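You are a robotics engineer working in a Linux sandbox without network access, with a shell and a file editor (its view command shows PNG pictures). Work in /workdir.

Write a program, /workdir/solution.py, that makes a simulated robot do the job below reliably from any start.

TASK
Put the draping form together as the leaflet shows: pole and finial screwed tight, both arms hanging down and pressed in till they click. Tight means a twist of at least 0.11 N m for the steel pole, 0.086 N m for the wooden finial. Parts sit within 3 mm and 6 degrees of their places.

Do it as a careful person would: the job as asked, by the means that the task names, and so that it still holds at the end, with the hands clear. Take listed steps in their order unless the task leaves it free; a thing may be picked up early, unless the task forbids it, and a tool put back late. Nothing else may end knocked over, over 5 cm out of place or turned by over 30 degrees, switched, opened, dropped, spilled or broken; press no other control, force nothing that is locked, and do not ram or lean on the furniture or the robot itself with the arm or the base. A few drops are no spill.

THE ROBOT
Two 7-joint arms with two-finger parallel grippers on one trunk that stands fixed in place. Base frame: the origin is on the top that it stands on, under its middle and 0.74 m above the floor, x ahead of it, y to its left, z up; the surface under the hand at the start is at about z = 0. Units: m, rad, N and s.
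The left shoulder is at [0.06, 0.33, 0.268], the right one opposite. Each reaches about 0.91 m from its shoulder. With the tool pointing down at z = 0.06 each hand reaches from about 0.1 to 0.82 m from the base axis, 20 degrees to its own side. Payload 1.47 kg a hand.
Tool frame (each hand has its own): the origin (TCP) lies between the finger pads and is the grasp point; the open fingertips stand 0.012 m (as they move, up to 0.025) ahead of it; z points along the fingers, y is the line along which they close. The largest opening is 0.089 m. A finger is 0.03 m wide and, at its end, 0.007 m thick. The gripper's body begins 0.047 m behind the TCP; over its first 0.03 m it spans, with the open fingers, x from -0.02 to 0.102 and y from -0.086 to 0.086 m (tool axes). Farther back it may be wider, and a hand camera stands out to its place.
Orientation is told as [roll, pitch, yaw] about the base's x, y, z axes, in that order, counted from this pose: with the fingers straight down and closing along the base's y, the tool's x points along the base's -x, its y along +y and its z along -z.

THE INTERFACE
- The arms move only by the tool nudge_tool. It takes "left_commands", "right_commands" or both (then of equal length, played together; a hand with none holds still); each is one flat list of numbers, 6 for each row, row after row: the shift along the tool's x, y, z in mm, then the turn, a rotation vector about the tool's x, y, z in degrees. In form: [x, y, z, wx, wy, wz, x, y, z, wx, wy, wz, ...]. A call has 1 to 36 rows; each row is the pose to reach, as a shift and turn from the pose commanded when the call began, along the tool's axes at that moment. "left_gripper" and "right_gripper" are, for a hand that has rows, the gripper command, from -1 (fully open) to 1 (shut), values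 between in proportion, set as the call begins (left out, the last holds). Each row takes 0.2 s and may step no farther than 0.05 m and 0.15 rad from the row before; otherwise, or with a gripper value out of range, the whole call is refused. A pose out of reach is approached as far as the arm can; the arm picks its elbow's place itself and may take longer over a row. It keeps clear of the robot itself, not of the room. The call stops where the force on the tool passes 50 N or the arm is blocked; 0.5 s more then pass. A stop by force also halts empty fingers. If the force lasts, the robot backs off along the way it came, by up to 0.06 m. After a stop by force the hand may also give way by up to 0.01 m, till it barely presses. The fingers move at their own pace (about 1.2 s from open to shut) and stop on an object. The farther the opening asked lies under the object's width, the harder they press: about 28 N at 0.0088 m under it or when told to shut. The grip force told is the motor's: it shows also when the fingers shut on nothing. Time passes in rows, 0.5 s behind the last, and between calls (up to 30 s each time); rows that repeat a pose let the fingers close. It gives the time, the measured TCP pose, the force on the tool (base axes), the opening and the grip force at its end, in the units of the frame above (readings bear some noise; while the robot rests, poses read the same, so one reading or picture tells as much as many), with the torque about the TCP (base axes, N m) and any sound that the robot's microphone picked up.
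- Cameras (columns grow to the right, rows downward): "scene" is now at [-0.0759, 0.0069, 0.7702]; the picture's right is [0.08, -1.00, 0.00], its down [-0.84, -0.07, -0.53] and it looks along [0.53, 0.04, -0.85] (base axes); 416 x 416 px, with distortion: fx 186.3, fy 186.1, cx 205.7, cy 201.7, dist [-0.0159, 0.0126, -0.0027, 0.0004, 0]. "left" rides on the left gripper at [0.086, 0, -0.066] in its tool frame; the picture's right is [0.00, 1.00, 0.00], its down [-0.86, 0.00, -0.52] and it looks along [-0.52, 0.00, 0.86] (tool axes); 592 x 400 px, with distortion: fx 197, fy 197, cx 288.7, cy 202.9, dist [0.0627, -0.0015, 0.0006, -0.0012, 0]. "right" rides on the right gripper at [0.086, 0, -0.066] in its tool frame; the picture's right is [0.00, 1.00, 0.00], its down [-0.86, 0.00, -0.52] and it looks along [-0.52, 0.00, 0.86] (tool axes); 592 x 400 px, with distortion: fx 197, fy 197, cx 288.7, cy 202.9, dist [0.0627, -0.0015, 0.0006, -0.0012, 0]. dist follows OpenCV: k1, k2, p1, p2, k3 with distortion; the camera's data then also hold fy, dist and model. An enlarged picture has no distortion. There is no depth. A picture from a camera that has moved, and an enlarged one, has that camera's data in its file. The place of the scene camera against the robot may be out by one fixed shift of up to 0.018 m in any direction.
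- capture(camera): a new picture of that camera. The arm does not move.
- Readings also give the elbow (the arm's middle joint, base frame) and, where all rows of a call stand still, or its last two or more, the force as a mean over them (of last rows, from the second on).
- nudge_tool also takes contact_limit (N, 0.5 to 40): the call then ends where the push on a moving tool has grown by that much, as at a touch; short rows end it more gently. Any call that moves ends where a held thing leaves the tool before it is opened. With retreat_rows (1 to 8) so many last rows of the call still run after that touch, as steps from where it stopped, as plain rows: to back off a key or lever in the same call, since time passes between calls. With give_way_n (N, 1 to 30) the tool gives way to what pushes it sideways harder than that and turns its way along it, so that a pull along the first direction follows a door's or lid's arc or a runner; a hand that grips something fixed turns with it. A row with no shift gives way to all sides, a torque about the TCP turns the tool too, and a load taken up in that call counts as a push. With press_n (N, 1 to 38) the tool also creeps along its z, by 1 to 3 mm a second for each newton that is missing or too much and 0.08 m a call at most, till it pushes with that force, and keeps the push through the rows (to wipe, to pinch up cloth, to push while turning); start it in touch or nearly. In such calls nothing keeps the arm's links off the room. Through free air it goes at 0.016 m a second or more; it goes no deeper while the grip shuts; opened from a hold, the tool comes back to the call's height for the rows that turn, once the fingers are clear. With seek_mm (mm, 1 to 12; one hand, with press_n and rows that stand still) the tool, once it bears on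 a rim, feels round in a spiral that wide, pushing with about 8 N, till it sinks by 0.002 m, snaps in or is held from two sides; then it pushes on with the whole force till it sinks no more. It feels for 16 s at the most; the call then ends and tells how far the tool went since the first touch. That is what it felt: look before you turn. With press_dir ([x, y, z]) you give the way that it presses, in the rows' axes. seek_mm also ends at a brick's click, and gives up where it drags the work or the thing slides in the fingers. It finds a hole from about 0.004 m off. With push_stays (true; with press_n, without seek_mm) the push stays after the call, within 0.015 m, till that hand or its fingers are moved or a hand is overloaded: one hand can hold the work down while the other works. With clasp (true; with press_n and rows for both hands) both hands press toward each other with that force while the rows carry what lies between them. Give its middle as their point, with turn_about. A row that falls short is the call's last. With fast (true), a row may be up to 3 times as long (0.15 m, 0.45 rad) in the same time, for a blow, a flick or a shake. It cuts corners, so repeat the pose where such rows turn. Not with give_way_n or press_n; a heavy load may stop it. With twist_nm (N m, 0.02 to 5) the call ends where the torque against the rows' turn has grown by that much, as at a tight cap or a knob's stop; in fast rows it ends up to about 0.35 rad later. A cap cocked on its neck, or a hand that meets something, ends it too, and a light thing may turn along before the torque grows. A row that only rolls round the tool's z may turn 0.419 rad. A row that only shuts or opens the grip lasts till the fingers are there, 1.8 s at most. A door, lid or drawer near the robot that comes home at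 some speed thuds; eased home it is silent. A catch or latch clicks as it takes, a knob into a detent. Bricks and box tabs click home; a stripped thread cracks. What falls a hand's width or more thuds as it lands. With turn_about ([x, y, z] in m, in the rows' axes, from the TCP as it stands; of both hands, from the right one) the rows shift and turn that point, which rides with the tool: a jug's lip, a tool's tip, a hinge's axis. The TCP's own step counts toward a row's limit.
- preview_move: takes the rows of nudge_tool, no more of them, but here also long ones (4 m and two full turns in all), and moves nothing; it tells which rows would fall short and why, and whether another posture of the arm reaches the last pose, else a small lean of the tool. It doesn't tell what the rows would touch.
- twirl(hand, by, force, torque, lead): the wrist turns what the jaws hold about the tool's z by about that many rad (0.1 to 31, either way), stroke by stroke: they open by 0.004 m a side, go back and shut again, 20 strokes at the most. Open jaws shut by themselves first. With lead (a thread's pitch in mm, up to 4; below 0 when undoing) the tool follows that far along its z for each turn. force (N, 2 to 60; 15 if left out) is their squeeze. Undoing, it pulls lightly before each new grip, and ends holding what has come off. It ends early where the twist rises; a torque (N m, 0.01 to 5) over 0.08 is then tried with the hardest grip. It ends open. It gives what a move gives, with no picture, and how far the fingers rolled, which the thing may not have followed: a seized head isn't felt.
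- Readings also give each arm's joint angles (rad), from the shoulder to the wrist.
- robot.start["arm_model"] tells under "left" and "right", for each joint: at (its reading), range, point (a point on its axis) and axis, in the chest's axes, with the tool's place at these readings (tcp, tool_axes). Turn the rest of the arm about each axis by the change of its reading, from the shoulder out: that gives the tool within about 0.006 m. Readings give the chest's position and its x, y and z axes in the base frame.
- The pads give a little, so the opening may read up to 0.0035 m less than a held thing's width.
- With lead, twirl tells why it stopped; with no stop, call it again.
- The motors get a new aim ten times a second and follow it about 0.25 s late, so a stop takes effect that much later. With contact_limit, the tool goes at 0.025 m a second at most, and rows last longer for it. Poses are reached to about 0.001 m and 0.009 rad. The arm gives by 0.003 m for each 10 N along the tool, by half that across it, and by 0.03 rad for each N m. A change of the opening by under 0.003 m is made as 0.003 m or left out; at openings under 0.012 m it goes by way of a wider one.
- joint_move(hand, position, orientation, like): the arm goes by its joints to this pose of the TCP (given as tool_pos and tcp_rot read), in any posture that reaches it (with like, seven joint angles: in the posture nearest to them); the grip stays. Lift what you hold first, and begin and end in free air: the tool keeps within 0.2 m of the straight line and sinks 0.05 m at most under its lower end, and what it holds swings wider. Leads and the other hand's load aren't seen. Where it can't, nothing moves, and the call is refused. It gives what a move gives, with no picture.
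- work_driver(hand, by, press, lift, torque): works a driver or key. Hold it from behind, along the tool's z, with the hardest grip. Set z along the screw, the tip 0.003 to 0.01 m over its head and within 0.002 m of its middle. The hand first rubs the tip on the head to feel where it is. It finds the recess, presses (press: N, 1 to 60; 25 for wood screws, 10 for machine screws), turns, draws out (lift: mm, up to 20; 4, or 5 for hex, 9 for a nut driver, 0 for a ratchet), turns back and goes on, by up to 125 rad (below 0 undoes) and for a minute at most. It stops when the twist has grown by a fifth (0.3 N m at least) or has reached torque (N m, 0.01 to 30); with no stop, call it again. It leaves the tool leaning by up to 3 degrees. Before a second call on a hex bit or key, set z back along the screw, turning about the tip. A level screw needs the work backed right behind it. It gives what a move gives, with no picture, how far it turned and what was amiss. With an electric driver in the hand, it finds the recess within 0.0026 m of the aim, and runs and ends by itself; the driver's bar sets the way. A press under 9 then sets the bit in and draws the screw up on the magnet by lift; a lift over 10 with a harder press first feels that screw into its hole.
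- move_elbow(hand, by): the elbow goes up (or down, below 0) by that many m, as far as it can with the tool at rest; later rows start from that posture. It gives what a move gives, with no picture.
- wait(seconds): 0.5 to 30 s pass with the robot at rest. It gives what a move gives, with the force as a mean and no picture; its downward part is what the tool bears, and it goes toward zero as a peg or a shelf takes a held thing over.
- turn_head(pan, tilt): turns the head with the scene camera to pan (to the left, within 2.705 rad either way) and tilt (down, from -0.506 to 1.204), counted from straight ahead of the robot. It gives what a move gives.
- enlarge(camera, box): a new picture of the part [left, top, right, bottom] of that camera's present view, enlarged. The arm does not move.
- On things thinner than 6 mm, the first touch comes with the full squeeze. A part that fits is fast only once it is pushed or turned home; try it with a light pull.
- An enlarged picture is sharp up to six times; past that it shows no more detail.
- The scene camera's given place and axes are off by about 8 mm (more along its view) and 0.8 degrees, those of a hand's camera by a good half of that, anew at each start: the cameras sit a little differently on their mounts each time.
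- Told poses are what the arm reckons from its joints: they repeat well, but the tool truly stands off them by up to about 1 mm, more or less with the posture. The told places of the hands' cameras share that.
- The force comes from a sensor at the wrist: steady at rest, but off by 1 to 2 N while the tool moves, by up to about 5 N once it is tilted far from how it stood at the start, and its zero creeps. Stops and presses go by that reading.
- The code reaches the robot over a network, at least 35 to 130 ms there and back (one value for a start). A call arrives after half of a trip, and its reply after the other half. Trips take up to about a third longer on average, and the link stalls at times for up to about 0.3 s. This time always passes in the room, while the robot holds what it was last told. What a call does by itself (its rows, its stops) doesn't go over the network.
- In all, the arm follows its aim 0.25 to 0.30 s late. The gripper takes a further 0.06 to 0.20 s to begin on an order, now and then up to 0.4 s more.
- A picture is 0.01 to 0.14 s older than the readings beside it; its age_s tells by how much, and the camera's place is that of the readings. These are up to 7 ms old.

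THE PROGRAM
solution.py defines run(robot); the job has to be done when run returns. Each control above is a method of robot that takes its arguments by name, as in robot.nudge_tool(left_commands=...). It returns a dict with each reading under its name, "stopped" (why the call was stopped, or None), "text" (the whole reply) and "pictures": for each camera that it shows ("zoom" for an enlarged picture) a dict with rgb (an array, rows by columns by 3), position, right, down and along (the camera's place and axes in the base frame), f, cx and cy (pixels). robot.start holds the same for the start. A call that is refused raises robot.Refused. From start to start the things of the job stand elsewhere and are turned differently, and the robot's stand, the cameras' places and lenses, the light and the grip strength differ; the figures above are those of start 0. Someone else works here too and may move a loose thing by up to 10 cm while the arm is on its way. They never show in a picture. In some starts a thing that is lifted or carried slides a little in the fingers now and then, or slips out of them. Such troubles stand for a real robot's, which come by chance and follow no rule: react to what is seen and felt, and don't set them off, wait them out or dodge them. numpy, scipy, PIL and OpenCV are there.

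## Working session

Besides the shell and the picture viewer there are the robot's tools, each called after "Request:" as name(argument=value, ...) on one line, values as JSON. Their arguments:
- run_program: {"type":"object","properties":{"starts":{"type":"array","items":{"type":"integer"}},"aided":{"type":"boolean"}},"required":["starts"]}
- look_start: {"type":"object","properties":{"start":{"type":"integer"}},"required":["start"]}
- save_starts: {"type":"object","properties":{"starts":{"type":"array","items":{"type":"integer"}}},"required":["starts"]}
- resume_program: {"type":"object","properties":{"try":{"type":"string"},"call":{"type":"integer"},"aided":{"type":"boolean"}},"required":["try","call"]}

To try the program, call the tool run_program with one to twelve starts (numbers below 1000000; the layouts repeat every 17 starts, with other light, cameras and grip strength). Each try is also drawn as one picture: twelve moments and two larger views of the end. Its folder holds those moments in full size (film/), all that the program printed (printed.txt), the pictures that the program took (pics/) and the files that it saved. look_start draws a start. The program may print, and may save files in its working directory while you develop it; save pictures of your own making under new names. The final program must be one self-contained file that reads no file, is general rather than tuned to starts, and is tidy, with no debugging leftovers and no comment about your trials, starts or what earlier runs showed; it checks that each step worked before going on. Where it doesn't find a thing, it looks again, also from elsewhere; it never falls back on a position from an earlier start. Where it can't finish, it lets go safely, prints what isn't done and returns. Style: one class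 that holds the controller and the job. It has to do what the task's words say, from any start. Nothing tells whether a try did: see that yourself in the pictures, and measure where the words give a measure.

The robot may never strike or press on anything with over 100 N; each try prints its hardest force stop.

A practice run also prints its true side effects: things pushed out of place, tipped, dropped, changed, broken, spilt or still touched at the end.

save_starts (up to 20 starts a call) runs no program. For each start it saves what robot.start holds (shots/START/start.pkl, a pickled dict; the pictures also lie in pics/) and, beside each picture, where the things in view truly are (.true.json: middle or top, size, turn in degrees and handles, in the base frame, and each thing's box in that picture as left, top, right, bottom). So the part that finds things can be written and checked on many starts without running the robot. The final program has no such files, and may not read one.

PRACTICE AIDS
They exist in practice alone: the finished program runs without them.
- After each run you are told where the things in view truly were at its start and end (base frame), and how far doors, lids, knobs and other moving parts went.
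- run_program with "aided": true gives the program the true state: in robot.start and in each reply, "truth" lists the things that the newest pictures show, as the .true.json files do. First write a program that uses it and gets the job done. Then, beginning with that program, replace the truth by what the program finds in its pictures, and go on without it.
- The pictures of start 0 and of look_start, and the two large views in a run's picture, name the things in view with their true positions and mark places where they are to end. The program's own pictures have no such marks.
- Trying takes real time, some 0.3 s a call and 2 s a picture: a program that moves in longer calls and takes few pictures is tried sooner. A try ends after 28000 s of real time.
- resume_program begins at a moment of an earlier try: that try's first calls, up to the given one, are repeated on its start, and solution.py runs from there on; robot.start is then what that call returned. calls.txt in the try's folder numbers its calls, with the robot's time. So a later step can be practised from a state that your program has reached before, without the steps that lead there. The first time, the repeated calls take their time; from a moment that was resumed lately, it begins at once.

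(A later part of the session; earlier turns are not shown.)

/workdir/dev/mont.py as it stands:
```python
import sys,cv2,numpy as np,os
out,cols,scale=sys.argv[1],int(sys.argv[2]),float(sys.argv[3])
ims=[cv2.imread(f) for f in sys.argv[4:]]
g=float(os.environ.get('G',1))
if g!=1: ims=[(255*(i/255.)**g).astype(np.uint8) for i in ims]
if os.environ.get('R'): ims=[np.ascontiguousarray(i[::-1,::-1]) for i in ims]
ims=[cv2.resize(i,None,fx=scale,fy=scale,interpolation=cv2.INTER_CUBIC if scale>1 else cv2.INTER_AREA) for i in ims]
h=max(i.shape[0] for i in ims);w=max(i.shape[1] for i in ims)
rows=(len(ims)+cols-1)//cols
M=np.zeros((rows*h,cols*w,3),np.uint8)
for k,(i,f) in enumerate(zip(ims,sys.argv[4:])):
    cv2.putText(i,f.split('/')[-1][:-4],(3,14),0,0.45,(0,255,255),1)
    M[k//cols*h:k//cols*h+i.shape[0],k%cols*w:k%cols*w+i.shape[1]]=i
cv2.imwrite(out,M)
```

```bash
cd /workdir; cat src/80_run.py; cat dev/devbase.py dev/e8.py dev/x4.py; wc -l runs/054_start110/calls.txt; head -3 runs/054_start110/calls.txt | cut -c1-200
```

```text
    # ---- The whole of it ----

    def look_at_stand(self):
        """Measures from two sides where the part of the form below the torso stands."""
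        stand = {name: self.things[name] for name in self.form[:self.form.index('torso')]}
        guess = self.joint_guess(stand, (3, 3, .2, 0, 0, 0))
        self.fit(self.views_of(place(guess.pose, 0.05 * Z), 0.06, (15, 30)), [guess], (30, 20, 14, 8, 4, 2.5))
        self.note('stand', guess.score, guess.count, (guess.pose - self.things['foot'])[:3, 3] / MM)
        if guess.score > 0.35:
            self.move_form(guess.pose)
            self.move_upper(shift((self.things['foot'][:3, 3] - self.pole_tip()) * (1, 1, 0)) @ self.things['torso'])

    def sway(self):
        """How far the finial stands aside from the axis of the foot."""
        return (place(self.things['finial'], 0.02 * Z) - self.things['foot'][:3, 3]) * (1, 1, 0)

    def straighten(self):
        """The torso has play on its pole. Nipping the finial from two sides, right over the foot, sets it straight.

        Where it sinks back, it is set a little further over each time."""
        self.look_at_stand()
        hand = self.reach_finial(np.pi / 2)
        self.trim = np.clip(self.trim - 0.17 * self.sway(), -2.5 * MM, 2.5 * MM)
        middle = np.r_[self.things['foot'][:2, 3], self.tool(hand)[2, 3]] + self.trim
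        for angle in (0, np.pi / 2):
            self.glide(hand, frame(middle, -Z, self.aims[hand][:3, 1]) @ turn(-Z * angle), rest=1)
            self.steer(hand, (0, 0, 0), middle)
            self.set_opening(hand, 0)
            self.rest(hand)
            self.set_opening(hand, 0.049)
        self.leave_finial(hand)
        self.note('straight', self.sway() / MM)
        if np.linalg.norm(self.sway()) > 2.3 * MM:
            raise Setback('the torso still leans')

    def back_off(self, hand):
        """Opens fingers that are shut on something they do not carry, and goes back to where the close work began."""
        self.aims[hand] = self.tool(hand)
        if self.held[hand] is None and self.opening(hand) > 0.003 and self.now[hand + '_finger_force'] > 5:
            self.set_opening(hand, self.opening(hand) + PLAY)
        pose, posture = self.berths[hand]
        way = (pose - self.tool(hand))[:3, 3]
        if np.linalg.norm(way) > 0.003 and self.room(self.situation(hand), self.joints(hand)[None])[0] < 0:
            self.slide(hand, way, step=0.01, contact_limit=10)
        now, then = self.room(self.situation(hand), np.array([self.joints(hand), posture]))
        if now < min(then, 0) - 0.01 and np.linalg.norm((pose - self.tool(hand))[:3, 3]) < 0.02:
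            self.swing(hand, posture, pose, False)

    def empty_hands(self):
        for hand in HANDS:
            if self.held[hand]:
                self.put_down(hand, self.any_rest(self.held[hand][0]))

    def persist(self, label, step, attempts=14):
        """Tries a step till it works, each time after a new look round; tells whether it did.

        A refused call or any other fault is met like a setback, so that the hands are never left in the work."""
        self.shunned = {hand: [] for hand in HANDS}
        for attempt in range(attempts):
            try:
                if attempt:
                    for hand in HANDS:
                        self.back_off(hand)
                if attempt % 4 == 2:
                    self.hand_back()
                if attempt % 2 == 0:
                    self.empty_hands()
                if step != self.survey:
                    self.refresh()
                step()
                return True
            except Exception as setback:
                print(f'{label}: {setback}')
                self.note('SETBACK', label, setback, '' if isinstance(setback, Setback) else '\n' + traceback.format_exc())
                self.mark(f'setback_{self.stage}_{attempt}')
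        return False

    def work(self, first=0):
        steps = [('finding the parts', self.survey), ('making room', self.make_room),
                 ('screwing the pole on', self.screw_pole), ('tightening the pole', self.tighten_pole),
                 ('the pincushion', lambda: self.stack('ring')), ('the cage', lambda: self.stack('cage')),
                 ('making room', self.make_room), ('the torso', lambda: self.stack('torso')),
                 ('the neck plate', lambda: self.stack('plate')), ('the finial', self.screw_finial),
                 ('the first arm', lambda: self.mount_arm('arm 1', SOCKETS[0])),
                 ('the second arm', lambda: self.mount_arm('arm 2', SOCKETS[1])),
                 ('setting the torso straight', self.straighten)]
        for index, (label, step) in list(enumerate(steps))[first:]:
            self.stage = index
            if not self.persist(label, step) and step != self.make_room:
                print('Not done: ' + ', '.join(label for label, _ in steps[index:]))
                break
            self.mark(f'step{index}')
        else:
            print('The draping form is put together.')
        self.withdraw()

    def withdraw(self):
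        """Lets go of everything and takes both hands clear."""
        for action in (lambda: [self.back_off(hand) for hand in HANDS], self.empty_hands, self.empty_hands,
                       lambda: [self.park(hand) for hand in HANDS]):
            try:
                action()
            except Exception as setback:
                print(f'withdrawing: {setback}')
import pickle, time, base64, zlib, traceback
np.set_printoptions(precision=4, suppress=True, linewidth=160)
NAMES={'cast iron foot':'foot','ring pincushion':'ring','skirt cage':'cage','linen torso':'torso','neck plate':'plate','steel pole':'pole','wooden finial':'finial','padded arm':'arm','draping form leaflet':'leaflet','peg block':'block'}
LYING_ARM = frame((-.005, -.0764, .0237), (-.499, -.019, .866), (.867, 0, .499))
def bright(rgb): return np.ascontiguousarray((255*(rgb[:,:,::-1]/255.)**.7).astype(np.uint8))
def draw(j,view,guesses,label='',sc=1):
    im=bright(view.rgb)
    if sc!=1: im=cv2.resize(im,None,fx=sc,fy=sc,interpolation=cv2.INTER_CUBIC)
    P=[inverse(j.eye(view))@(view.tools[g.hand]@g.pose if g.hand else g.pose) for g in guesses]
    B=[place(p,g.skin.triangles) for p,g in zip(P,guesses)]
    for k,(g,p) in enumerate(zip(guesses,P)):
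        e,s,n=j.outline(view,g.skin,p,B[:k]+B[k+1:]+j.screens(view,[n for q in guesses for n in q.names]))
        E=g.skin.edges[e]; uv=j.pixels(view.lens,place(p,E[:,0]+s[:,None]*(E[:,1]-E[:,0])))
        for u in (uv+.5)*sc-.5: cv2.circle(im,tuple(np.rint(u*16).astype(int)),10,[(0,0,255),(0,255,0),(255,0,255)][k%3],-1,cv2.LINE_AA,4)
    cv2.putText(im,label,(3,14),0,.45,(0,255,255),1)
    return im
def fmt(x):
    if isinstance(x,np.ndarray): return '['+' '.join('%.4g'%v for v in np.round(x,4).ravel() if 1)+']' if np.abs(x).max()<1.0 else '['+' '.join('%.2f'%v for v in x.ravel())+']'
    if isinstance(x,(float,np.floating)): return '%.4g'%x
    return str(x)
class Dev(DrapingFormJob):
    calls=0; fits=0; saving=True; quiet=False
    def note(self,*w):
        if not w: return
        line='[%.0f #%d c%.0f] '%(self.now['time_s'],self.calls,time.process_time())+' '.join(fmt(x) for x in w)
        if self.saving: open('log.txt','a').write(line+'\n')
        if not self.quiet: print(line)
    def call(self,control,**a):
        r=super().call(control,**a); self.calls+=1
        if self.saving: open('replies.txt','a').write('#%d %s %s\n%s\n'%(self.calls,control,{k:v for k,v in a.items() if 'commands' not in k},r['text']))
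        return r
    def fit(self,views,guesses,*a,**k):
        super().fit(views,guesses,*a,**k)
        if self.saving and not self.searching:
            self.fits+=1
            for i,v in enumerate(views):
                cv2.imwrite('fit_%04d_%03d_%d.jpg'%(self.calls,self.fits,i),draw(self,v,guesses,'#%d '%self.calls+' '.join('%s %.2f'%(g.names[0],g.score) for g in guesses)))
    searching=False
    def best_fit(self,views,guesses,*a,**k):
        s,self.searching=self.searching,True
        try: g=super().best_fit(views,guesses,*a,**k)
        finally: self.searching=s
        if self.saving and not s:
            self.fits+=1; cv2.imwrite('fit_%04d_%03d_b.jpg'%(self.calls,self.fits),draw(self,views[0],[g],'#%d best %s %.2f'%(self.calls,g.names[0],g.score)))
        return g
    def record(self,v):
        if self.saving:
            w={k:x for k,x in vars(v).items() if k not in('rgb','tints','slopes')}; w['jpg']=cv2.imencode('.jpg',v.rgb,[cv2.IMWRITE_JPEG_QUALITY,96,cv2.IMWRITE_JPEG_SAMPLING_FACTOR,cv2.IMWRITE_JPEG_SAMPLING_FACTOR_444])[1]
            pickle.dump((w,{k:x for k,x in vars(self).items() if k in('things','mounts','held','now','form','table','walls','arms','lost')}),open('rec_%04d.pkl'%self.calls,'wb'))
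        return v
    def zoom(self,*a,**k): return self.record(super().zoom(*a,**k))
    def panorama(self,*a,**k): return self.record(super().panorama(*a,**k))
    def search(self,view,name,*a,**k):
        self.searching=True
        try: G=super().search(view,name,*a,**k)
        finally: self.searching=False
        if self.saving:
            self.fits+=1; cv2.imwrite('fit_%04d_%03d_s.jpg'%(self.calls,self.fits),draw(self,view,G[:1],'#%d search %s '%(self.calls,name)+' '.join('%.2f'%g.merit for g in G[:4])))
        return G
    def confirmed(self,view,name):
        self.searching=True
        try: return super().confirmed(view,name)
        finally: self.searching=False
    def mark(self,tag):
        self.note('MARK',tag)
        if self.saving: pickle.dump({k:v for k,v in vars(self).items() if k not in('robot','overviews','until')},open('state_%s.pkl'%tag,'wb'))
        if tag==self.until: raise StopIteration
    until=None
    def part(self,first,last=None):
        self.quiet=True; self.until='step%s'%last
        try: self.work(first)
        except StopIteration: print('reached',self.until)
        except Exception: self.note(traceback.format_exc()); print(traceback.format_exc()[-900:])
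    @classmethod
    def restore(cls,robot,blob):
        j=cls.__new__(cls); j.dropped=set(); j.girths=dict(left=.005,right=.005); vars(j).update(pickle.loads(zlib.decompress(base64.b64decode(blob)))); j.robot=robot; j.overviews={}
        j.now.update({k:v for k,v in robot.start.items() if k!='pictures'}); return j
    def load_truth(self):
        k=0
        for t in self.now['truth']:
            n=NAMES[t['name']]
            if n=='arm': k+=1; n='arm %d'%k
            z=t['foot_top_z'][0] if n=='pole' else t['centre'][2] if n=='finial' else 0
            self.things[n]=shift(t['centre'][0],t['centre'][1],z)@turn(Z*t['yaw']*DEG)@(LYING_ARM if n[:3]=='arm' else np.eye(4))
        L=self.things['leaflet']
        self.walls=[box((-2,.13,0),(2,1,2),L),box((.9,-2,0),(2,2,2),L)]
    def from_truth(self,name):
        self.capture('scene')
        t=[t for t in self.now['truth'] if NAMES[t['name']]==name][0]
        self.things[name]=shift(t['centre'][0],t['centre'][1],0)@turn(Z*t['yaw']*DEG)
        if name=='finial':
            c=np.array(t['centre']); h='left' if c[1]>self.things['foot'][1,3] else 'right'; self.park(OTHER[h])
            vs=[self.look_at(h,c,.035,self.lookouts(c,[.2],[60*DEG,75*DEG],AROUND),[name])]; G=[]; s=self.saving; self.saving=False
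            for a in AROUND[::2]:
                T=self.resting(name,turn(Z*a)@turn(Y*t['tilt']*DEG),c); G.append(self.guess(name,T,(4,4,.5,3,3,15),pivot=shift(c))); self.fit(vs,G[-1:],(30,20,14,8,4,2.5))
            self.saving=s; g=max(G,key=lambda g:g.score); self.note('finial',g.score,g.pose[:3,2]); self.things[name]=g.pose
    cap=14
    def persist(self,label,step,attempts=14): return super().persist(label,step,self.cap)
def run(robot):
    j=Dev(robot); j.quiet=True
    try: j.work()
    except Exception: j.note(traceback.format_exc()); print(traceback.format_exc()[-900:]); j.mark('crash')
def run(robot):
    j=Dev.restore(robot,STATE); j.cap=6; j.trim=np.zeros(3); j.berths={h:(j.tool(h),j.joints(h)) for h in HANDS}; j.aims={h:j.tool(h) for h in HANDS}
    j.part(j.stage+1,12)
1134 runs/054_start110/calls.txt
1 0.1 s capture
2 1.6 s nudge_tool
3 2.8 s nudge_tool
```

```bash
cd /workdir; cat src/20_robot.py; grep -n "" runs/054_start110/calls.txt | sed -n '780,1030p' | cut -d: -f2 | awk '{printf "%s:%s:%s ", $1,$2,substr($4,1,5)} END{print ""}'
```

```text
    # ---- Talking to the robot ----

    def call(self, control, **arguments):
        reply = getattr(self.robot, control)(**arguments)
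        self.now.update({key: value for key, value in reply.items() if key != 'pictures'})
        for hand, load in self.held.items():
            if load is not None and self.opening(hand) < 0.6 * self.girths[hand]:
                self.held[hand], self.aims[hand] = None, self.tool(hand)
                self.things[load[0]] = self.fallen(load[0], self.tool(hand) @ load[1])
                self.dropped.add(load[0])
                raise Setback(f'the {load[0]} slipped out of the fingers')
        return reply

    def tool(self, hand):
        rotation = np.eye(4)
        rotation[:3, :3] = Rotation.from_euler('xyz', self.now[hand + '_tcp_rot']).as_matrix()
        return shift(self.now[hand + '_tool_pos']) @ rotation @ FINGERS_DOWN

    def joints(self, hand):
        return np.array(self.now[hand + '_joint angles'], float)

    def opening(self, hand):
        return self.now[hand + '_grip_width']

    def force(self, hand):
        return np.array(self.now[hand + '_force'], float)

    def nudge(self, hand, rows, **options):
        """Plays rows, given as poses in the tool's present frame, and keeps track of where the arm is aimed."""
        numbers = [np.r_[row[:3, 3] / MM, rotation_vector(row) / DEG] for row in rows]
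        reply = self.call('nudge_tool', **{hand + '_commands': np.ravel(numbers).tolist()}, **options)
        self.aim_at(hand, self.aims[hand] @ rows[-1])
        if reply['stopped'] or 'press_n' in options:
            self.aims[hand][:3, 3] = self.tool(hand)[:3, 3]
        if reply['stopped'] and not options:
            raise Setback(f'the {hand} arm was stopped on its way')
        return reply

    def aim_at(self, hand, pose):
        error = inverse(pose) @ self.tool(hand)
        near = np.linalg.norm(error[:3, 3]) < 0.03 and np.linalg.norm(rotation_vector(error)) < 0.025
        self.aims[hand] = pose.copy() if near else self.tool(hand)
        if np.linalg.norm(error[:3, 3]) > 0.004:
            self.aims[hand][:3, 3] = self.tool(hand)[:3, 3]

    def glide(self, hand, goal, step=0.02, rest=0, **options):
        """Moves the tool straight to a pose; the reply tells whether something stopped it."""
        way = inverse(self.aims[hand]) @ goal
        count = int(np.ceil(max(np.linalg.norm(way[:3, 3]) / step, np.linalg.norm(rotation_vector(way)) / 0.1, 1)))
        rows = [blend(np.eye(4), way, min(index / count, 1)) for index in range(1, count + rest + 1)]
        while True:
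            reply = self.nudge(hand, rows[:36], **options)
            if len(rows) <= 36 or reply['stopped']:
                return reply
            rows = [inverse(rows[35]) @ row for row in rows[36:]]

    def slide(self, hand, offset, **options):
        """Shifts the tool by an offset in the base frame."""
        return self.glide(hand, shift(offset) @ self.aims[hand], **options)

    def slide_both(self, offsets):
        """Shifts both tools at once, each by a small offset in the base frame."""
        reply = self.call('nudge_tool', **{
            hand + '_commands': np.r_[offset @ self.aims[hand][:3, :3] / MM, 0, 0, 0].tolist() * 2
            for hand, offset in offsets.items()})
        for hand, offset in offsets.items():
            self.aims[hand] = shift(offset) @ self.aims[hand]
        return reply

    def rest(self, hand):
        return self.nudge(hand, [np.eye(4)] * 2)

    def steer(self, hand, point, target, slack=0.5 * MM):
        """Brings a point that rides with the tool onto a target, as nearly as the friction in the joints allows."""
        for share in (1, 0.8, 0.6):
            error = target - place(self.tool(hand), point)
            if np.linalg.norm(error) < slack:
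                break
            self.slide(hand, share * error, step=0.01, rest=1)

    def set_opening(self, hand, width):
        command = float(np.clip(1 - 2 * width / FULL_OPENING, -1, 1))
        return self.nudge(hand, [np.eye(4)], **{hand + '_gripper': command})

    # ---- Kinematics ----

    def read_arm(self, hand):
        """The arm's joints as twists about its stretched posture."""
        model = self.now['arm_model'][hand]
        chest = shift(self.now['chest position'])
        chest[:3, :3] = np.array(self.now['chest axes']).T
        tool = shift(model['tcp'])
        tool[:3, :3] = Rotation.from_matrix(np.array(model['tool_axes']).T).as_matrix()
        undo, points, axes, twists = chest, [], [], []
        for point, axis, angle in zip(model['point'], unit(model['axis']), model['at']):
            points.append(place(undo, point))
            axes.append(undo[:3, :3] @ axis)
            undo = undo @ shift(point) @ turn(-angle * axis) @ inverse(shift(point))
            twist = np.zeros((4, 4))
            twist[:3, :3] = np.cross(np.eye(3), axes[-1])
            twist[:3, 3] = np.cross(points[-1], axes[-1])
            twists.append(twist)
        mirror = np.array([1, 1 if hand == 'right' else -1, 1])
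        limits = np.array(model['range'])
        limits[1, 0] = max(limits[1, 0], -1.3)
        return SimpleNamespace(points=np.array(points), axes=np.array(axes), twists=np.array(twists),
                               tool=undo @ tool, limits=limits,
                               balls=points[0] + ARM_BALLS[:, 1:4] * mirror)

    def links(self, hand, postures):
        """For each posture, how each link has moved from the stretched one; the last entry is the tool's pose."""
        arm = self.arms[hand]
        poses = np.empty((len(postures), 9, 4, 4))
        poses[:, 0] = np.eye(4)
        for joint, twist in enumerate(arm.twists):
            angle = postures[:, joint, None, None]
            poses[:, joint + 1] = poses[:, joint] @ (
                np.eye(4) + np.sin(angle) * twist + (1 - np.cos(angle)) * (twist @ twist))
        poses[:, 8] = poses[:, 7] @ arm.tool
        return poses

    def solve(self, hand, goals, postures, rounds):
        """Moves each posture to its goal; gives the postures, which of them arrived and how freely they move."""
        arm = self.arms[hand]
        postures, busy = postures.copy(), np.arange(len(postures))
        freedom = np.zeros(len(postures))
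        for _ in range(rounds):
            poses = self.links(hand, postures[busy])
            tool = poses[:, 8]
            error = np.c_[goals[busy, :3, 3] - tool[:, :3, 3],
                          0.25 * rotation_vector(goals[busy, :3, :3] @ tool[:, :3, :3].transpose(0, 2, 1))]
            axes = np.einsum('njab,jb->nja', poses[:, :7, :3, :3], arm.axes)
            points = np.einsum('njab,jb->nja', poses[:, :7, :3, :3], arm.points) + poses[:, :7, :3, 3]
            jacobian = np.concatenate([np.cross(axes, tool[:, None, :3, 3] - points), 0.25 * axes], axis=2)
            square = jacobian.transpose(0, 2, 1) @ jacobian
            done = np.linalg.norm(error, axis=1) < 3e-4
            if done.any():
                freedom[busy[done]] = np.sqrt(np.maximum(np.linalg.eigvalsh(square[done])[:, 0], 1e-12))
            busy = busy[~done]
            if not len(busy):
                break
            step = (jacobian[~done] @ np.linalg.solve(square[~done] + 4e-4 * np.eye(6), error[~done, :, None]))[..., 0]
            step *= np.minimum(1, 0.5 / np.abs(step).max(axis=1, keepdims=True))
            postures[busy] = np.clip(postures[busy] + step, arm.limits[:, 0] + 0.2, arm.limits[:, 1] - 0.2)
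        return postures, freedom > 0, freedom

    def seeds(self, hand, goals, count):
        """Starting postures for each goal: the present one, the last one planned, and random ones with the elbow up."""
        arm = self.arms[hand]
        wrist = goals[:, :3, 3] - 0.25 * goals[:, :3, 2] - arm.points[0]
        seeds = self.random.uniform((-.9, -.8, -.9, .8, -2.8, -1.2, -2.8), (.9, .8, .9, 2.6, 2.8, 2.6, 2.8),
                                    (len(goals), count, 7))
        seeds[:, :, 0] += np.arctan2(wrist[:, 1], wrist[:, 0])[:, None] * arm.axes[0, 2]
        seeds[:, 0], seeds[:, 1] = self.joints(hand), self.hints[hand]
        return seeds

    # ---- Keeping clear ----

    def hand_balls(self, opening, load=None):
        """Balls round the gripper in the tool frame, and which of them are meant to touch the work."""
        half, tip = opening / 2, fingertip_reach(opening)
        body = [ball for side in (-1, 1) for ball in (
            (0, side * (half + .009), tip - .05, .015), (0, side * (half * .5 + .022), -.046, .016),
            (0, side * (half * .72 + .044), -.05 - half * .3, .012))]
        fingers = [(x, side * (half + y), tip - z, radius) for side in (-1, 1) for x in (-.008, .008)
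                   for y, z, radius in ((.004, .007, .007), (.007, .019, .009), (.007, .033, .009))]
        if load is not None:
            name, grip = load
            balls = np.array(self.kind(name).balls, float)
            fingers += np.c_[place(grip, balls[:, :3]), balls[:, 3]].tolist()
        balls = np.vstack([HAND_BALLS, body, fingers])
        return balls, np.arange(len(balls)) >= len(balls) - len(fingers)

    def arm_balls(self, hand, postures, hand_balls):
        """Centres and radii of all balls of an arm, and the link of each."""
        link = np.r_[ARM_BALLS[:, 0].astype(int), np.full(len(hand_balls), 8)]
        poses = self.links(hand, postures)[:, link]
        local = np.vstack([self.arms[hand].balls, hand_balls[:, :3]])
        centres = np.einsum('nsab,sb->nsa', poses[..., :3, :3], local) + poses[..., :3, 3]
        return centres, np.r_[ARM_BALLS[:, 4], hand_balls[:, 3]], link

    def standing_balls(self, hand, posture=None, balls=None):
        """Centres and radii of an arm's balls, with its load, as it stands now or in the given posture."""
        posture = self.joints(hand) if posture is None else posture
        balls = self.hand_balls(self.opening(hand), self.held[hand])[0] if balls is None else balls
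        centres, radii, _ = self.arm_balls(hand, posture[None], balls)
        return centres[0], radii

    def scenery(self, things=None):
        """All solids as arrays, the table last, with the name of the thing that each belongs to."""
        solids = [('room', solid) for solid in POST + self.walls]
        if self.lost:
            height = max(self.kind(name).points[:, 2].max() for name in self.lost) + 0.016
            solids += [('unseen', box((.25, -.9, 0), (.9, .9, height))), ('unseen', box((.05, -.11, 0), (.9, .11, height)))]
        for name, pose in {**self.things, **(things or {})}.items():
            if pose is not None:
                solids += [(name, (pose @ local, half, rounding)) for local, half, rounding in self.kind(name).solids]
        solids.append(('table', box((-2, -2, -1), (2, 2, 0))))
        return SimpleNamespace(names=np.array([name for name, _ in solids]),
                               inward=np.array([inverse(solid[0])[:3] for _, solid in solids], np.float32),
                               halves=np.array([solid[1] for _, solid in solids], np.float32),
                               roundings=np.array([solid[2] for _, solid in solids], np.float32))

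    @staticmethod
    def distances(points, scenery):
        """The distance of each point from each solid, below zero inside."""
        flat = np.asarray(points, np.float32).reshape(-1, 3)
        x, y, z = (np.abs(flat @ scenery.inward[:, axis, :3].T + scenery.inward[:, axis, 3]) - scenery.halves[:, axis]
                   for axis in range(3))
        side = np.sqrt(np.maximum(x, 0) ** 2 + np.maximum(y, 0) ** 2) + np.minimum(np.maximum(x, y), 0)
        side -= scenery.roundings
        outside = np.sqrt(np.maximum(side, 0) ** 2 + np.maximum(z, 0) ** 2)
        return (outside + np.minimum(np.maximum(side, z), 0)).reshape(*np.shape(points)[:-1], -1)

    def situation(self, hand, opening=None, load='as now', touching=(), things=None, other='as now'):
        """What a hand has to keep clear of. Its fingers and load may touch the things named in touching.

        Other gives the balls of the other arm; None stands for as much of it as cannot get out of the way."""
        load = self.held[hand] if isinstance(load, str) else load
        balls, working = self.hand_balls(self.opening(hand) if opening is None else opening, load)
        scenery = self.scenery(things)
        return SimpleNamespace(
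            hand=hand, balls=balls, working=working, scenery=scenery, close=bool(touching),
            allowed=100 * np.outer(working, np.isin(scenery.names, touching)).astype(np.float32),
            other=self.standing_balls(OTHER[hand]) if isinstance(other, str) else other or self.column(OTHER[hand]),
            meeting='hand' in touching, tall=any(name in TOP_HEAVY for name in (*touching[:1], *(load or ())[:1])))

    def column(self, hand):
        """The balls round the part of an arm that stays where it is."""
        return self.arms[hand].balls[:4], ARM_BALLS[:4, 4]

    def hand_room(self, situation, tools):
        """The room that the gripper alone has to spare at each of these poses; the other arm's links get a wide berth."""
        balls, (others, radii), margin = situation.balls, situation.other, 0.002 if situation.close else 0.02
        centres = np.einsum('nab,sb->nsa', tools[:, :3, :3], balls[:, :3]) + tools[:, None, :3, 3]
        room = (self.distances(centres, situation.scenery) + situation.allowed).min(axis=2) - margin
        gaps = self.gaps(centres, others) - radii - np.where(radii > HAND_BALLS[:, 3].max(), 0.029, margin + 0.004)
        room = np.minimum(room, gaps.min(axis=2) + 100 * situation.working * situation.meeting)
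        return (room - balls[:, 3]).min(axis=1)

    @staticmethod
    def gaps(first, second):
        square = (first ** 2).sum(-1)[..., None] + (second ** 2).sum(-1)[..., None, :]
        return np.sqrt(np.maximum(square - 2 * first @ np.swapaxes(second, -1, -2), 0))

    def room(self, situation, postures):
        """The room that the whole arm has to spare in each posture, beyond its safety margins."""
        if len(postures) > 200:
            return np.concatenate([self.room(situation, postures[start:start + 200])
                                   for start in range(0, len(postures), 200)])
        centres, radii, link = self.arm_balls(situation.hand, postures, situation.balls)
        moving = np.flatnonzero((link >= 2) & (link < 8))
        room = self.distances(centres[:, moving], situation.scenery).min(axis=2) - 0.02
        gaps = self.gaps(centres[:, moving], situation.other[0]) - situation.other[1]
        room = np.minimum(room, gaps.min(axis=2) - 0.025)
        room = (room - radii[moving]).min(axis=1)
        inner = np.flatnonzero(link <= 5)
        apart = (link[:, None] - link[inner] >= 3) & ((link[:, None] > 5) | (link[inner] <= 1) | (link[:, None] == 5))
        margin = 0.02 + (link[:, None] == 8) * np.array([.009, .009, 0, 0, 0, -.015])[link[inner]]
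        own = self.gaps(centres, centres[:, inner]) - radii[:, None] - radii[inner] - margin
< truncated lines 261-274 >
...situation in enumerate(situations)], 0)
        owner = np.flatnonzero(rooms > 0)
        if not len(owner):
            return best, costs
        tries = max(tries, 3 * tries // len(owner))
        postures, owner = self.seeds(hand, tracks[owner, 0], tries).reshape(-1, 7), np.repeat(owner, tries)
        first, worst = None, np.zeros(len(owner))
        limits = self.arms[hand].limits
        for index, situation in enumerate(situations):
            moved, fine, freedom = self.solve(hand, tracks[owner, index], postures, 15 if index else 40)
            if index:
                fine &= np.abs(moved - postures).max(axis=1) < 0.9
            room = np.full(len(owner), -1.0)
            if fine.any():
                room[fine] = self.room(situation, moved[fine])
            slack = np.minimum(moved - limits[:, 0], limits[:, 1] - moved).min(axis=1)
            worst = np.maximum(worst, 2 * np.maximum(1 - room / 0.03, 0) ** 2 + 6 * np.maximum(0.6 - slack, 0)
                               + 60 * np.maximum(0.07 - freedom, 0) + np.maximum(np.abs(moved[:, 2]) - 1, 0)
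                               + 1.5 * (moved[:, 5] < 0))
            keep = (room > 0) & (freedom > 0.02) & ~(situation.tall & (moved[:, 5] < 0.3))
            first = (moved if first is None else first)[keep]
            postures, owner, worst = moved[keep], owner[keep], worst[keep]
            if not len(owner):
                return best, costs
        total = worst + 0.15 * np.abs(first - self.joints(hand)) @ (1.5, 1.5, 1.5, 1, 1, 1, 0.5)
        for posture in self.shunned[hand]:
            total += 1.5 * (np.abs(postures - posture)[:, :6].max(axis=1) < 0.5)
        for index in np.argsort(-total):
            best[owner[index]], costs[owner[index]] = first[index], total[index]
        return best, costs

    def lean(self, hand, postures):
        """For each posture, the turn that would bring a load upright that must not swing in the fingers."""
        if self.held[hand] is None or self.held[hand][0] not in TOP_HEAVY or self.load_pose(hand)[2, 2] < 0.9:
            return np.zeros((len(postures), 3))
        up = self.links(hand, postures)[:, 8, :3, :3] @ self.held[hand][1][:3, 2]
        return unit(np.cross(up, Z)) * np.arccos(np.clip(up[:, 2:], -1, 1))

    def levelled(self, hand, postures):
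        """The nearest postures in which such a load hangs upright."""
        lean = self.lean(hand, postures)
        if not lean.any():
            return postures
        tools = self.links(hand, postures)[:, 8]
        tools[:, :3, :3] = Rotation.from_rotvec(lean).as_matrix() @ tools[:, :3, :3]
        return self.solve(hand, tools, postures, 6)[0]

    def find_path(self, situation, start, goal):
        """A free way through joint space, as a short list of postures; empty if there is none."""
        weights = np.array([0.7, 0.7, 0.55, 0.55, 0.35, 0.35, 0.15])
        ends = np.minimum(self.room(situation, np.array([start, goal])), 0) - 1e-4
        limits = self.arms[situation.hand].limits + (0.2, -0.2)

        def free_part(first, second):
            count = int(np.linalg.norm((second - first) * weights) / 0.015) + 2
            postures = self.levelled(situation.hand, first + np.linspace(0, 1, count)[1:, None] * (second - first))
            least = sum(end * (np.linalg.norm((postures - posture) * weights, axis=1) < 0.12)
                        for end, posture in zip(ends, (start, goal)))
            blocked = np.flatnonzero((self.room(situation, postures) < least)
                                     | (np.abs(np.diff(postures, axis=0, prepend=[first])).max(axis=1) > 0.5)
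                                     | (np.linalg.norm(self.lean(situation.hand, postures), axis=1) > 0.1))
            return postures[:max(blocked[0] - 1, 0)] if len(blocked) else postures, not len(blocked)

        def trace(tree, index):
            return [] if index < 0 else trace(tree, tree[index][1]) + [tree[index][0]]

        def grow(tree, target, longest):
            lengths = np.linalg.norm((np.array([node for node, _ in tree]) - target) * weights, axis=1)
            near = int(lengths.argmin())
            share = min(1, longest / max(lengths[near], 1e-9))
            postures, whole = free_part(tree[near][0], tree[near][0] + share * (target - tree[near][0]))
            if len(postures):
                tree.append((postures[-1], near))
            return len(postures) > 0, whole and share == 1

        if free_part(start, goal)[1]:
            return [start, goal]
        trees = [(start, -1)], [(goal, -1)]
        for attempt in range(500):
            target = start + self.random.uniform() * (goal - start) + self.random.normal(0, 0.5 + attempt / 200, 7)
            tree, opposite = trees[attempt % 2], trees[1 - attempt % 2]
            if grow(tree, np.clip(target, *limits.T), 0.35)[0] and grow(opposite, tree[-1][0], 9)[1]:
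                break
        else:
            return []
        path = trace(trees[0], len(trees[0]) - 1) + trace(trees[1], len(trees[1]) - 1)[::-1][1:]
        for _ in range(2):
            inner = [first + share * (second - first) for first, second in zip(path, path[1:])
                     for share in (0, 1 / 3, 2 / 3)]
            dense = [path[0], *self.levelled(situation.hand, np.array(inner[1:])), path[-1]]
            path, index = [dense[0]], 0
            while index < len(dense) - 1:
                index = next((far for far in range(len(dense) - 1, index + 1, -1)
                              if free_part(dense[index], dense[far])[1]), index + 1)
                path.append(dense[index])
            path.reverse()
        return path

    def legs(self, hand, first, second):
        """Splits a joint move until the tool stays near the straight line, and its load upright, in each piece."""
        postures = first + np.linspace(0, 1, 13)[:, None] * (second - first)
        points = self.links(hand, postures)[:, 8, :3, 3]
        stray = np.linalg.norm(points - np.linspace(points[0], points[-1], 13), axis=1).max()
        sink = min(points[0, 2], points[-1, 2]) - points[:, 2].min()
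        lean = np.linalg.norm(self.lean(hand, postures), axis=1)
        span = np.abs(second - first).max()
        if span < 0.15 or (stray < 0.1 and sink < 0.025 and span < 1.6 and lean.max() < max(lean[0], lean[-1]) + 0.05):
            return [second]
        middle = self.levelled(hand, postures[6:7])[0]
        return self.legs(hand, first, middle) + self.legs(hand, middle, second)

    def travel(self, hand, posture, goal=None):
        """Takes the arm round all obstacles to a posture; tells whether it got there."""
        for berth, insist in ((0.015, False), (0.04, False), (0.015, True), (0, True), (0, True)):
            situation = self.situation(hand)
            situation.scenery.roundings += berth
            path = self.find_path(situation, self.joints(hand), posture)
            stops = [stop for first, second in zip(path, path[1:]) for stop in self.legs(hand, first, second)]
            if stops and all(self.swing(hand, stop, goal if stop is stops[-1] else None, insist) for stop in stops):
                return True
        return False

    def swing(self, hand, posture, pose, insist):
        """One joint move; tells whether the arm ended as planned. If it is refused, insisting makes it in short rows."""
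        pose = self.links(hand, posture[None])[0, 8] if pose is None else pose
        try:
            reply = self.call('joint_move', hand=hand, position=pose[:3, 3].tolist(), like=posture.tolist(),
                              orientation=roll_pitch_yaw(pose @ FINGERS_DOWN))
        except self.robot.Refused:
            self.note('REFUSED', insist, self.joints(hand), posture)
            stops = np.linspace(self.joints(hand), posture, int(np.abs(posture - self.joints(hand)).max() / 0.15) + 2)[1:]
            return insist and all(self.arrived(hand, stop, self.glide(hand, tool, step=0.03))
                                  for stop, tool in zip(stops, [*self.links(hand, stops)[:-1, 8], pose]))
        self.aim_at(hand, pose)
        return self.arrived(hand, posture, reply)

    def arrived(self, hand, posture, reply):
        """Whether a move through free air has left the whole arm where it was planned to be."""
        self.berths[hand] = self.aims[hand].copy(), self.joints(hand)
        planned, reached = (self.standing_balls(hand, angles)[0] for angles in (posture, None))
        self.note(*(('STRAYED', reply['stopped'], posture, self.joints(hand)) * bool(reply['stopped'] or np.abs(planned - reached).max() > 0.03)))
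        if reply['stopped']:
            raise Setback(f'the {hand} arm was stopped on its way')
        return np.abs(planned - reached).max() < 0.03

    def go_to_best(self, hand, tracks, situations, penalties=0):
        """Travels to the first pose of the cheapest track that can be reached and gives its index, or None."""
        postures, costs = self.rate(hand, tracks, situations, 14 if len(tracks) > 60 else 28)
        costs = costs + penalties
        self.note('  best', hand, len(costs), np.isfinite(costs).sum(), costs.min(), postures[costs.argmin()])
        for index in np.argsort(costs)[:5]:
            if np.isfinite(costs[index]) and self.travel(hand, postures[index], tracks[index][0]):
                return index
        return None

    def track_balls(self, hand, tracks, situations, penalties=0, tries=28):
        """The cost of following the cheapest of the tracks, and the balls of the arm all along it."""
        postures, costs = self.rate(hand, tracks, situations, tries)
        best = np.argmin(costs + penalties)
        if not np.isfinite(costs[best]):
            return np.inf, self.column(hand)
        self.hints[hand] = postures[best]
        postures = self.solve(hand, np.array(tracks[best]), np.tile(postures[best], (len(situations), 1)), 30)[0]
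        centres, radii, _ = self.arm_balls(hand, postures, situations[-1].balls)
        return (costs + penalties)[best], (centres.reshape(-1, 3), np.tile(radii, len(postures)))

    def approach(self, hand, tracks, situations, penalties=0):
        """Like go_to_best, after the other hand has made way."""
        for situation in situations:
            situation.other = self.column(OTHER[hand])
        cost, balls = self.track_balls(hand, tracks, situations, penalties)
        if not np.isfinite(cost):
            return None
        self.park(OTHER[hand], balls)
        for situation in situations:
            situation.other = self.standing_balls(OTHER[hand])
        return self.go_to_best(hand, tracks, situations, penalties)

780:1129.2:joint 781:1130.3:nudge 782:1130.3:enlar 783:1132.3:joint 784:1134.7:joint 785:1137.2:joint 786:1139.0:joint 787:1140.0:nudge 788:1140.1:enlar 789:1142.3:joint 790:1144.3:joint 791:1145.3:nudge 792:1145.4:enlar 793:1154.1:joint 794:1155.8:joint 795:1156.8:nudge 796:1156.9:enlar 797:1159.4:joint 798:1161.7:joint 799:1162.7:joint 800:1165.2:joint 801:1166.3:nudge 802:1166.4:enlar 803:1174.0:joint 804:1175.4:joint 805:1177.6:joint 806:1177.7:captu 807:1177.8:enlar 808:1177.9:enlar 809:1178.0:enlar 810:1178.1:enlar 811:1178.2:enlar 812:1178.3:enlar 813:1178.6:captu 814:1178.7:enlar 815:1178.8:enlar 816:1178.8:enlar 817:1178.9:enlar 818:1179.0:enlar 819:1179.1:enlar 820:1179.2:enlar 821:1179.3:enlar 822:1182.7:joint 823:1184.4:joint 824:1185.5:nudge 825:1185.6:enlar 826:1187.6:joint 827:1188.6:nudge 828:1188.7:enlar 829:1190.8:joint 830:1191.9:nudge 831:1192.0:enlar 832:1195.1:joint 833:1197.7:joint 834:1198.8:nudge 835:1198.9:enlar 836:1201.1:joint 837:1202.1:nudge 838:1202.2:enlar 839:1203.9:joint 840:1207.3:joint 841:1210.0:joint 842:1211.3:joint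 843:1212.3:nudge 844:1212.4:enlar 845:1215.4:joint 846:1216.7:joint 847:1219.4:joint 848:1220.5:nudge 849:1220.5:enlar 850:1230.4:joint 851:1231.6:joint 852:1232.6:nudge 853:1232.7:enlar 854:1234.8:joint 855:1237.0:joint 856:1238.0:joint 857:1239.9:nudge 858:1240.0:enlar 859:1244.1:joint 860:1245.2:joint 861:1247.3:joint 862:1249.6:joint 863:1249.7:captu 864:1249.8:enlar 865:1249.9:enlar 866:1250.0:enlar 867:1250.1:enlar 868:1250.2:enlar 869:1250.3:enlar 870:1250.6:captu 871:1250.7:enlar 872:1250.8:enlar 873:1250.9:enlar 874:1251.0:enlar 875:1251.1:enlar 876:1251.2:enlar 877:1251.2:enlar 878:1251.3:enlar 879:1255.5:joint 880:1256.5:nudge 881:1256.6:enlar 882:1258.6:joint 883:1259.7:nudge 884:1259.8:enlar 885:1261.8:joint 886:1262.9:nudge 887:1263.0:enlar 888:1265.5:joint 889:1267.9:joint 890:1269.0:nudge 891:1269.0:enlar 892:1271.1:joint 893:1272.2:nudge 894:1272.3:enlar 895:1274.1:joint 896:1276.3:joint 897:1277.9:joint 898:1279.2:joint 899:1280.3:nudge 900:1280.4:enlar 901:1282.9:joint 902:1284.7:joint 903:1285.7:nudge 904:1285.8:enlar 905:1295.5:joint 906:1297.4:joint 907:1298.4:nudge 908:1298.5:enlar 909:1300.7:joint 910:1302.8:joint 911:1305.5:joint 912:1306.6:nudge 913:1306.7:enlar 914:1311.2:joint 915:1312.5:joint 916:1312.6:captu 917:1312.7:enlar 918:1312.8:enlar 919:1312.9:enlar 920:1313.0:enlar 921:1313.1:enlar 922:1313.2:enlar 923:1313.5:captu 924:1313.6:enlar 925:1313.7:enlar 926:1313.8:enlar 927:1313.8:enlar 928:1313.9:enlar 929:1314.0:enlar 930:1314.1:enlar 931:1314.2:enlar 932:1316.9:joint 933:1317.9:nudge 934:1318.0:enlar 935:1320.8:joint 936:1322.8:joint 937:1323.8:nudge 938:1323.9:enlar 939:1326.1:joint 940:1327.1:nudge 941:1327.2:enlar 942:1329.3:joint 943:1331.9:joint 944:1333.0:nudge 945:1333.1:enlar 946:1335.4:joint 947:1336.5:nudge 948:1336.6:enlar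 949:1338.3:joint 950:1340.9:joint 951:1342.5:joint 952:1344.1:joint 953:1345.1:nudge 954:1345.2:enlar 955:1347.8:joint 956:1349.5:joint 957:1350.6:nudge 958:1350.6:enlar 959:1359.9:joint 960:1361.3:joint 961:1362.4:nudge 962:1362.5:enlar 963:1364.8:joint 964:1366.5:joint 965:1367.8:joint 966:1368.8:nudge 967:1368.9:enlar 968:1375.8:joint 969:1377.9:joint 970:1379.2:joint 971:1379.3:captu 972:1379.4:enlar 973:1379.4:enlar 974:1379.5:enlar 975:1379.6:enlar 976:1379.7:enlar 977:1379.8:enlar 978:1380.1:captu 979:1380.2:enlar 980:1380.3:enlar 981:1380.4:enlar 982:1380.5:enlar 983:1380.6:enlar 984:1380.7:enlar 985:1380.8:enlar 986:1380.9:enlar 987:1385.0:joint 988:1386.1:nudge 989:1386.2:enlar 990:1388.4:joint 991:1389.4:nudge 992:1389.5:enlar 993:1391.6:joint 994:1392.7:nudge 995:1392.8:enlar 996:1395.1:joint 997:1397.8:joint 998:1398.8:nudge 999:1398.9:enlar 1000:1400.8:joint 1001:1401.9:nudge 1002:1402.0:enlar 1003:1403.8:joint 1004:1406.0:joint 1005:1407.5:joint 1006:1409.2:joint 1007:1410.2:nudge 1008:1410.3:enlar 1009:1412.8:joint 1010:1414.6:joint 1011:1415.6:nudge 1012:1415.7:enlar 1013:1426.2:joint 1014:1427.8:joint 1015:1428.9:nudge 1016:1428.9:enlar 1017:1432.0:joint 1018:1434.0:joint 1019:1436.2:joint 1020:1437.3:nudge 1021:1437.4:enlar 1022:1444.5:joint 1023:1446.8:joint 1024:1449.0:joint 1025:1449.1:captu 1026:1449.2:enlar 1027:1449.3:enlar 1028:1449.4:enlar 1029:1449.5:enlar 1030:1449.6:enlar 
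```

```bash
cd /workdir; P=runs/054_start110/pics; ls $P | grep png | sort -n | awk -F_ '$1>=600 && $1<=860' | tr '\n' ' '; python3 dev/mont.py /tmp/a.png 4 0.62 $(for n in 825 828 831 835 838 844 849 853 858 881 884 887; do ls $P/${n}_zoom.png; done)
```

```text
600_scene.png 601_zoom.png 602_zoom.png 603_zoom.png 604_zoom.png 605_zoom.png 606_zoom.png 607_zoom.png 608_zoom.png 611_zoom.png 614_zoom.png 617_zoom.png 621_zoom.png 624_zoom.png 630_zoom.png 634_zoom.png 639_zoom.png 643_zoom.png 646_scene.png 647_zoom.png 648_zoom.png 649_zoom.png 650_zoom.png 651_zoom.png 652_zoom.png 653_scene.png 654_zoom.png 655_zoom.png 656_zoom.png 657_zoom.png 658_zoom.png 659_zoom.png 660_zoom.png 661_zoom.png 664_zoom.png 668_zoom.png 671_zoom.png 676_zoom.png 679_zoom.png 685_zoom.png 689_zoom.png 693_scene.png 694_zoom.png 695_zoom.png 696_zoom.png 697_zoom.png 698_zoom.png 699_zoom.png 700_scene.png 701_zoom.png 702_zoom.png 703_zoom.png 704_zoom.png 705_zoom.png 706_zoom.png 707_zoom.png 708_zoom.png 711_zoom.png 715_zoom.png 718_zoom.png 722_zoom.png 725_zoom.png 731_zoom.png 735_zoom.png 740_zoom.png 744_zoom.png 747_scene.png 748_zoom.png 749_zoom.png 750_zoom.png 751_zoom.png 752_zoom.png 753_zoom.png 754_scene.png 755_zoom.png 756_zoom.png 757_zoom.png 758_zoom.png 759_zoom.png 760_zoom.png 761_zoom.png 762_zoom.png 765_zoom.png 768_zoom.png 771_zoom.png 775_zoom.png 778_zoom.png 784_zoom.png 788_zoom.png 792_zoom.png 798_zoom.png 802_scene.png 803_zoom.png 804_zoom.png 805_zoom.png 806_zoom.png 807_zoom.png 808_zoom.png 809_scene.png 810_zoom.png 811_zoom.png 812_zoom.png 813_zoom.png 814_zoom.png 815_zoom.png 816_zoom.png 817_zoom.png 820_zoom.png 823_zoom.png 826_zoom.png 830_zoom.png 833_zoom.png 839_zoom.png 843_zoom.png 847_zoom.png 853_zoom.png 858_scene.png 859_zoom.png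 860_zoom.png ls: cannot access 'runs/054_start110/pics/825_zoom.png': No such file or directory
ls: cannot access 'runs/054_start110/pics/828_zoom.png': No such file or directory
ls: cannot access 'runs/054_start110/pics/831_zoom.png': No such file or directory
ls: cannot access 'runs/054_start110/pics/835_zoom.png': No such file or directory
ls: cannot access 'runs/054_start110/pics/838_zoom.png': No such file or directory
ls: cannot access 'runs/054_start110/pics/844_zoom.png': No such file or directory
ls: cannot access 'runs/054_start110/pics/849_zoom.png': No such file or directory
ls: cannot access 'runs/054_start110/pics/858_zoom.png': No such file or directory
ls: cannot access 'runs/054_start110/pics/881_zoom.png': No such file or directory
ls: cannot access 'runs/054_start110/pics/884_zoom.png': No such file or directory
```

View /tmp/a.png

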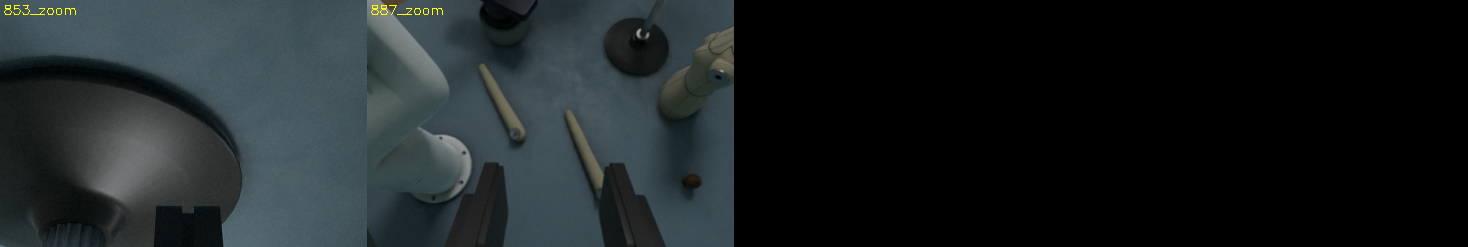

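```bash
cd /workdir; P=runs/054_start110/pics; python3 dev/mont.py /tmp/a.png 4 0.62 $(for n in 611 614 617 621 624 630 634 639 643 664 668 671 820 823 826 830; do ls $P/${n}_zoom.png; done)
```

```text
(no output)
```

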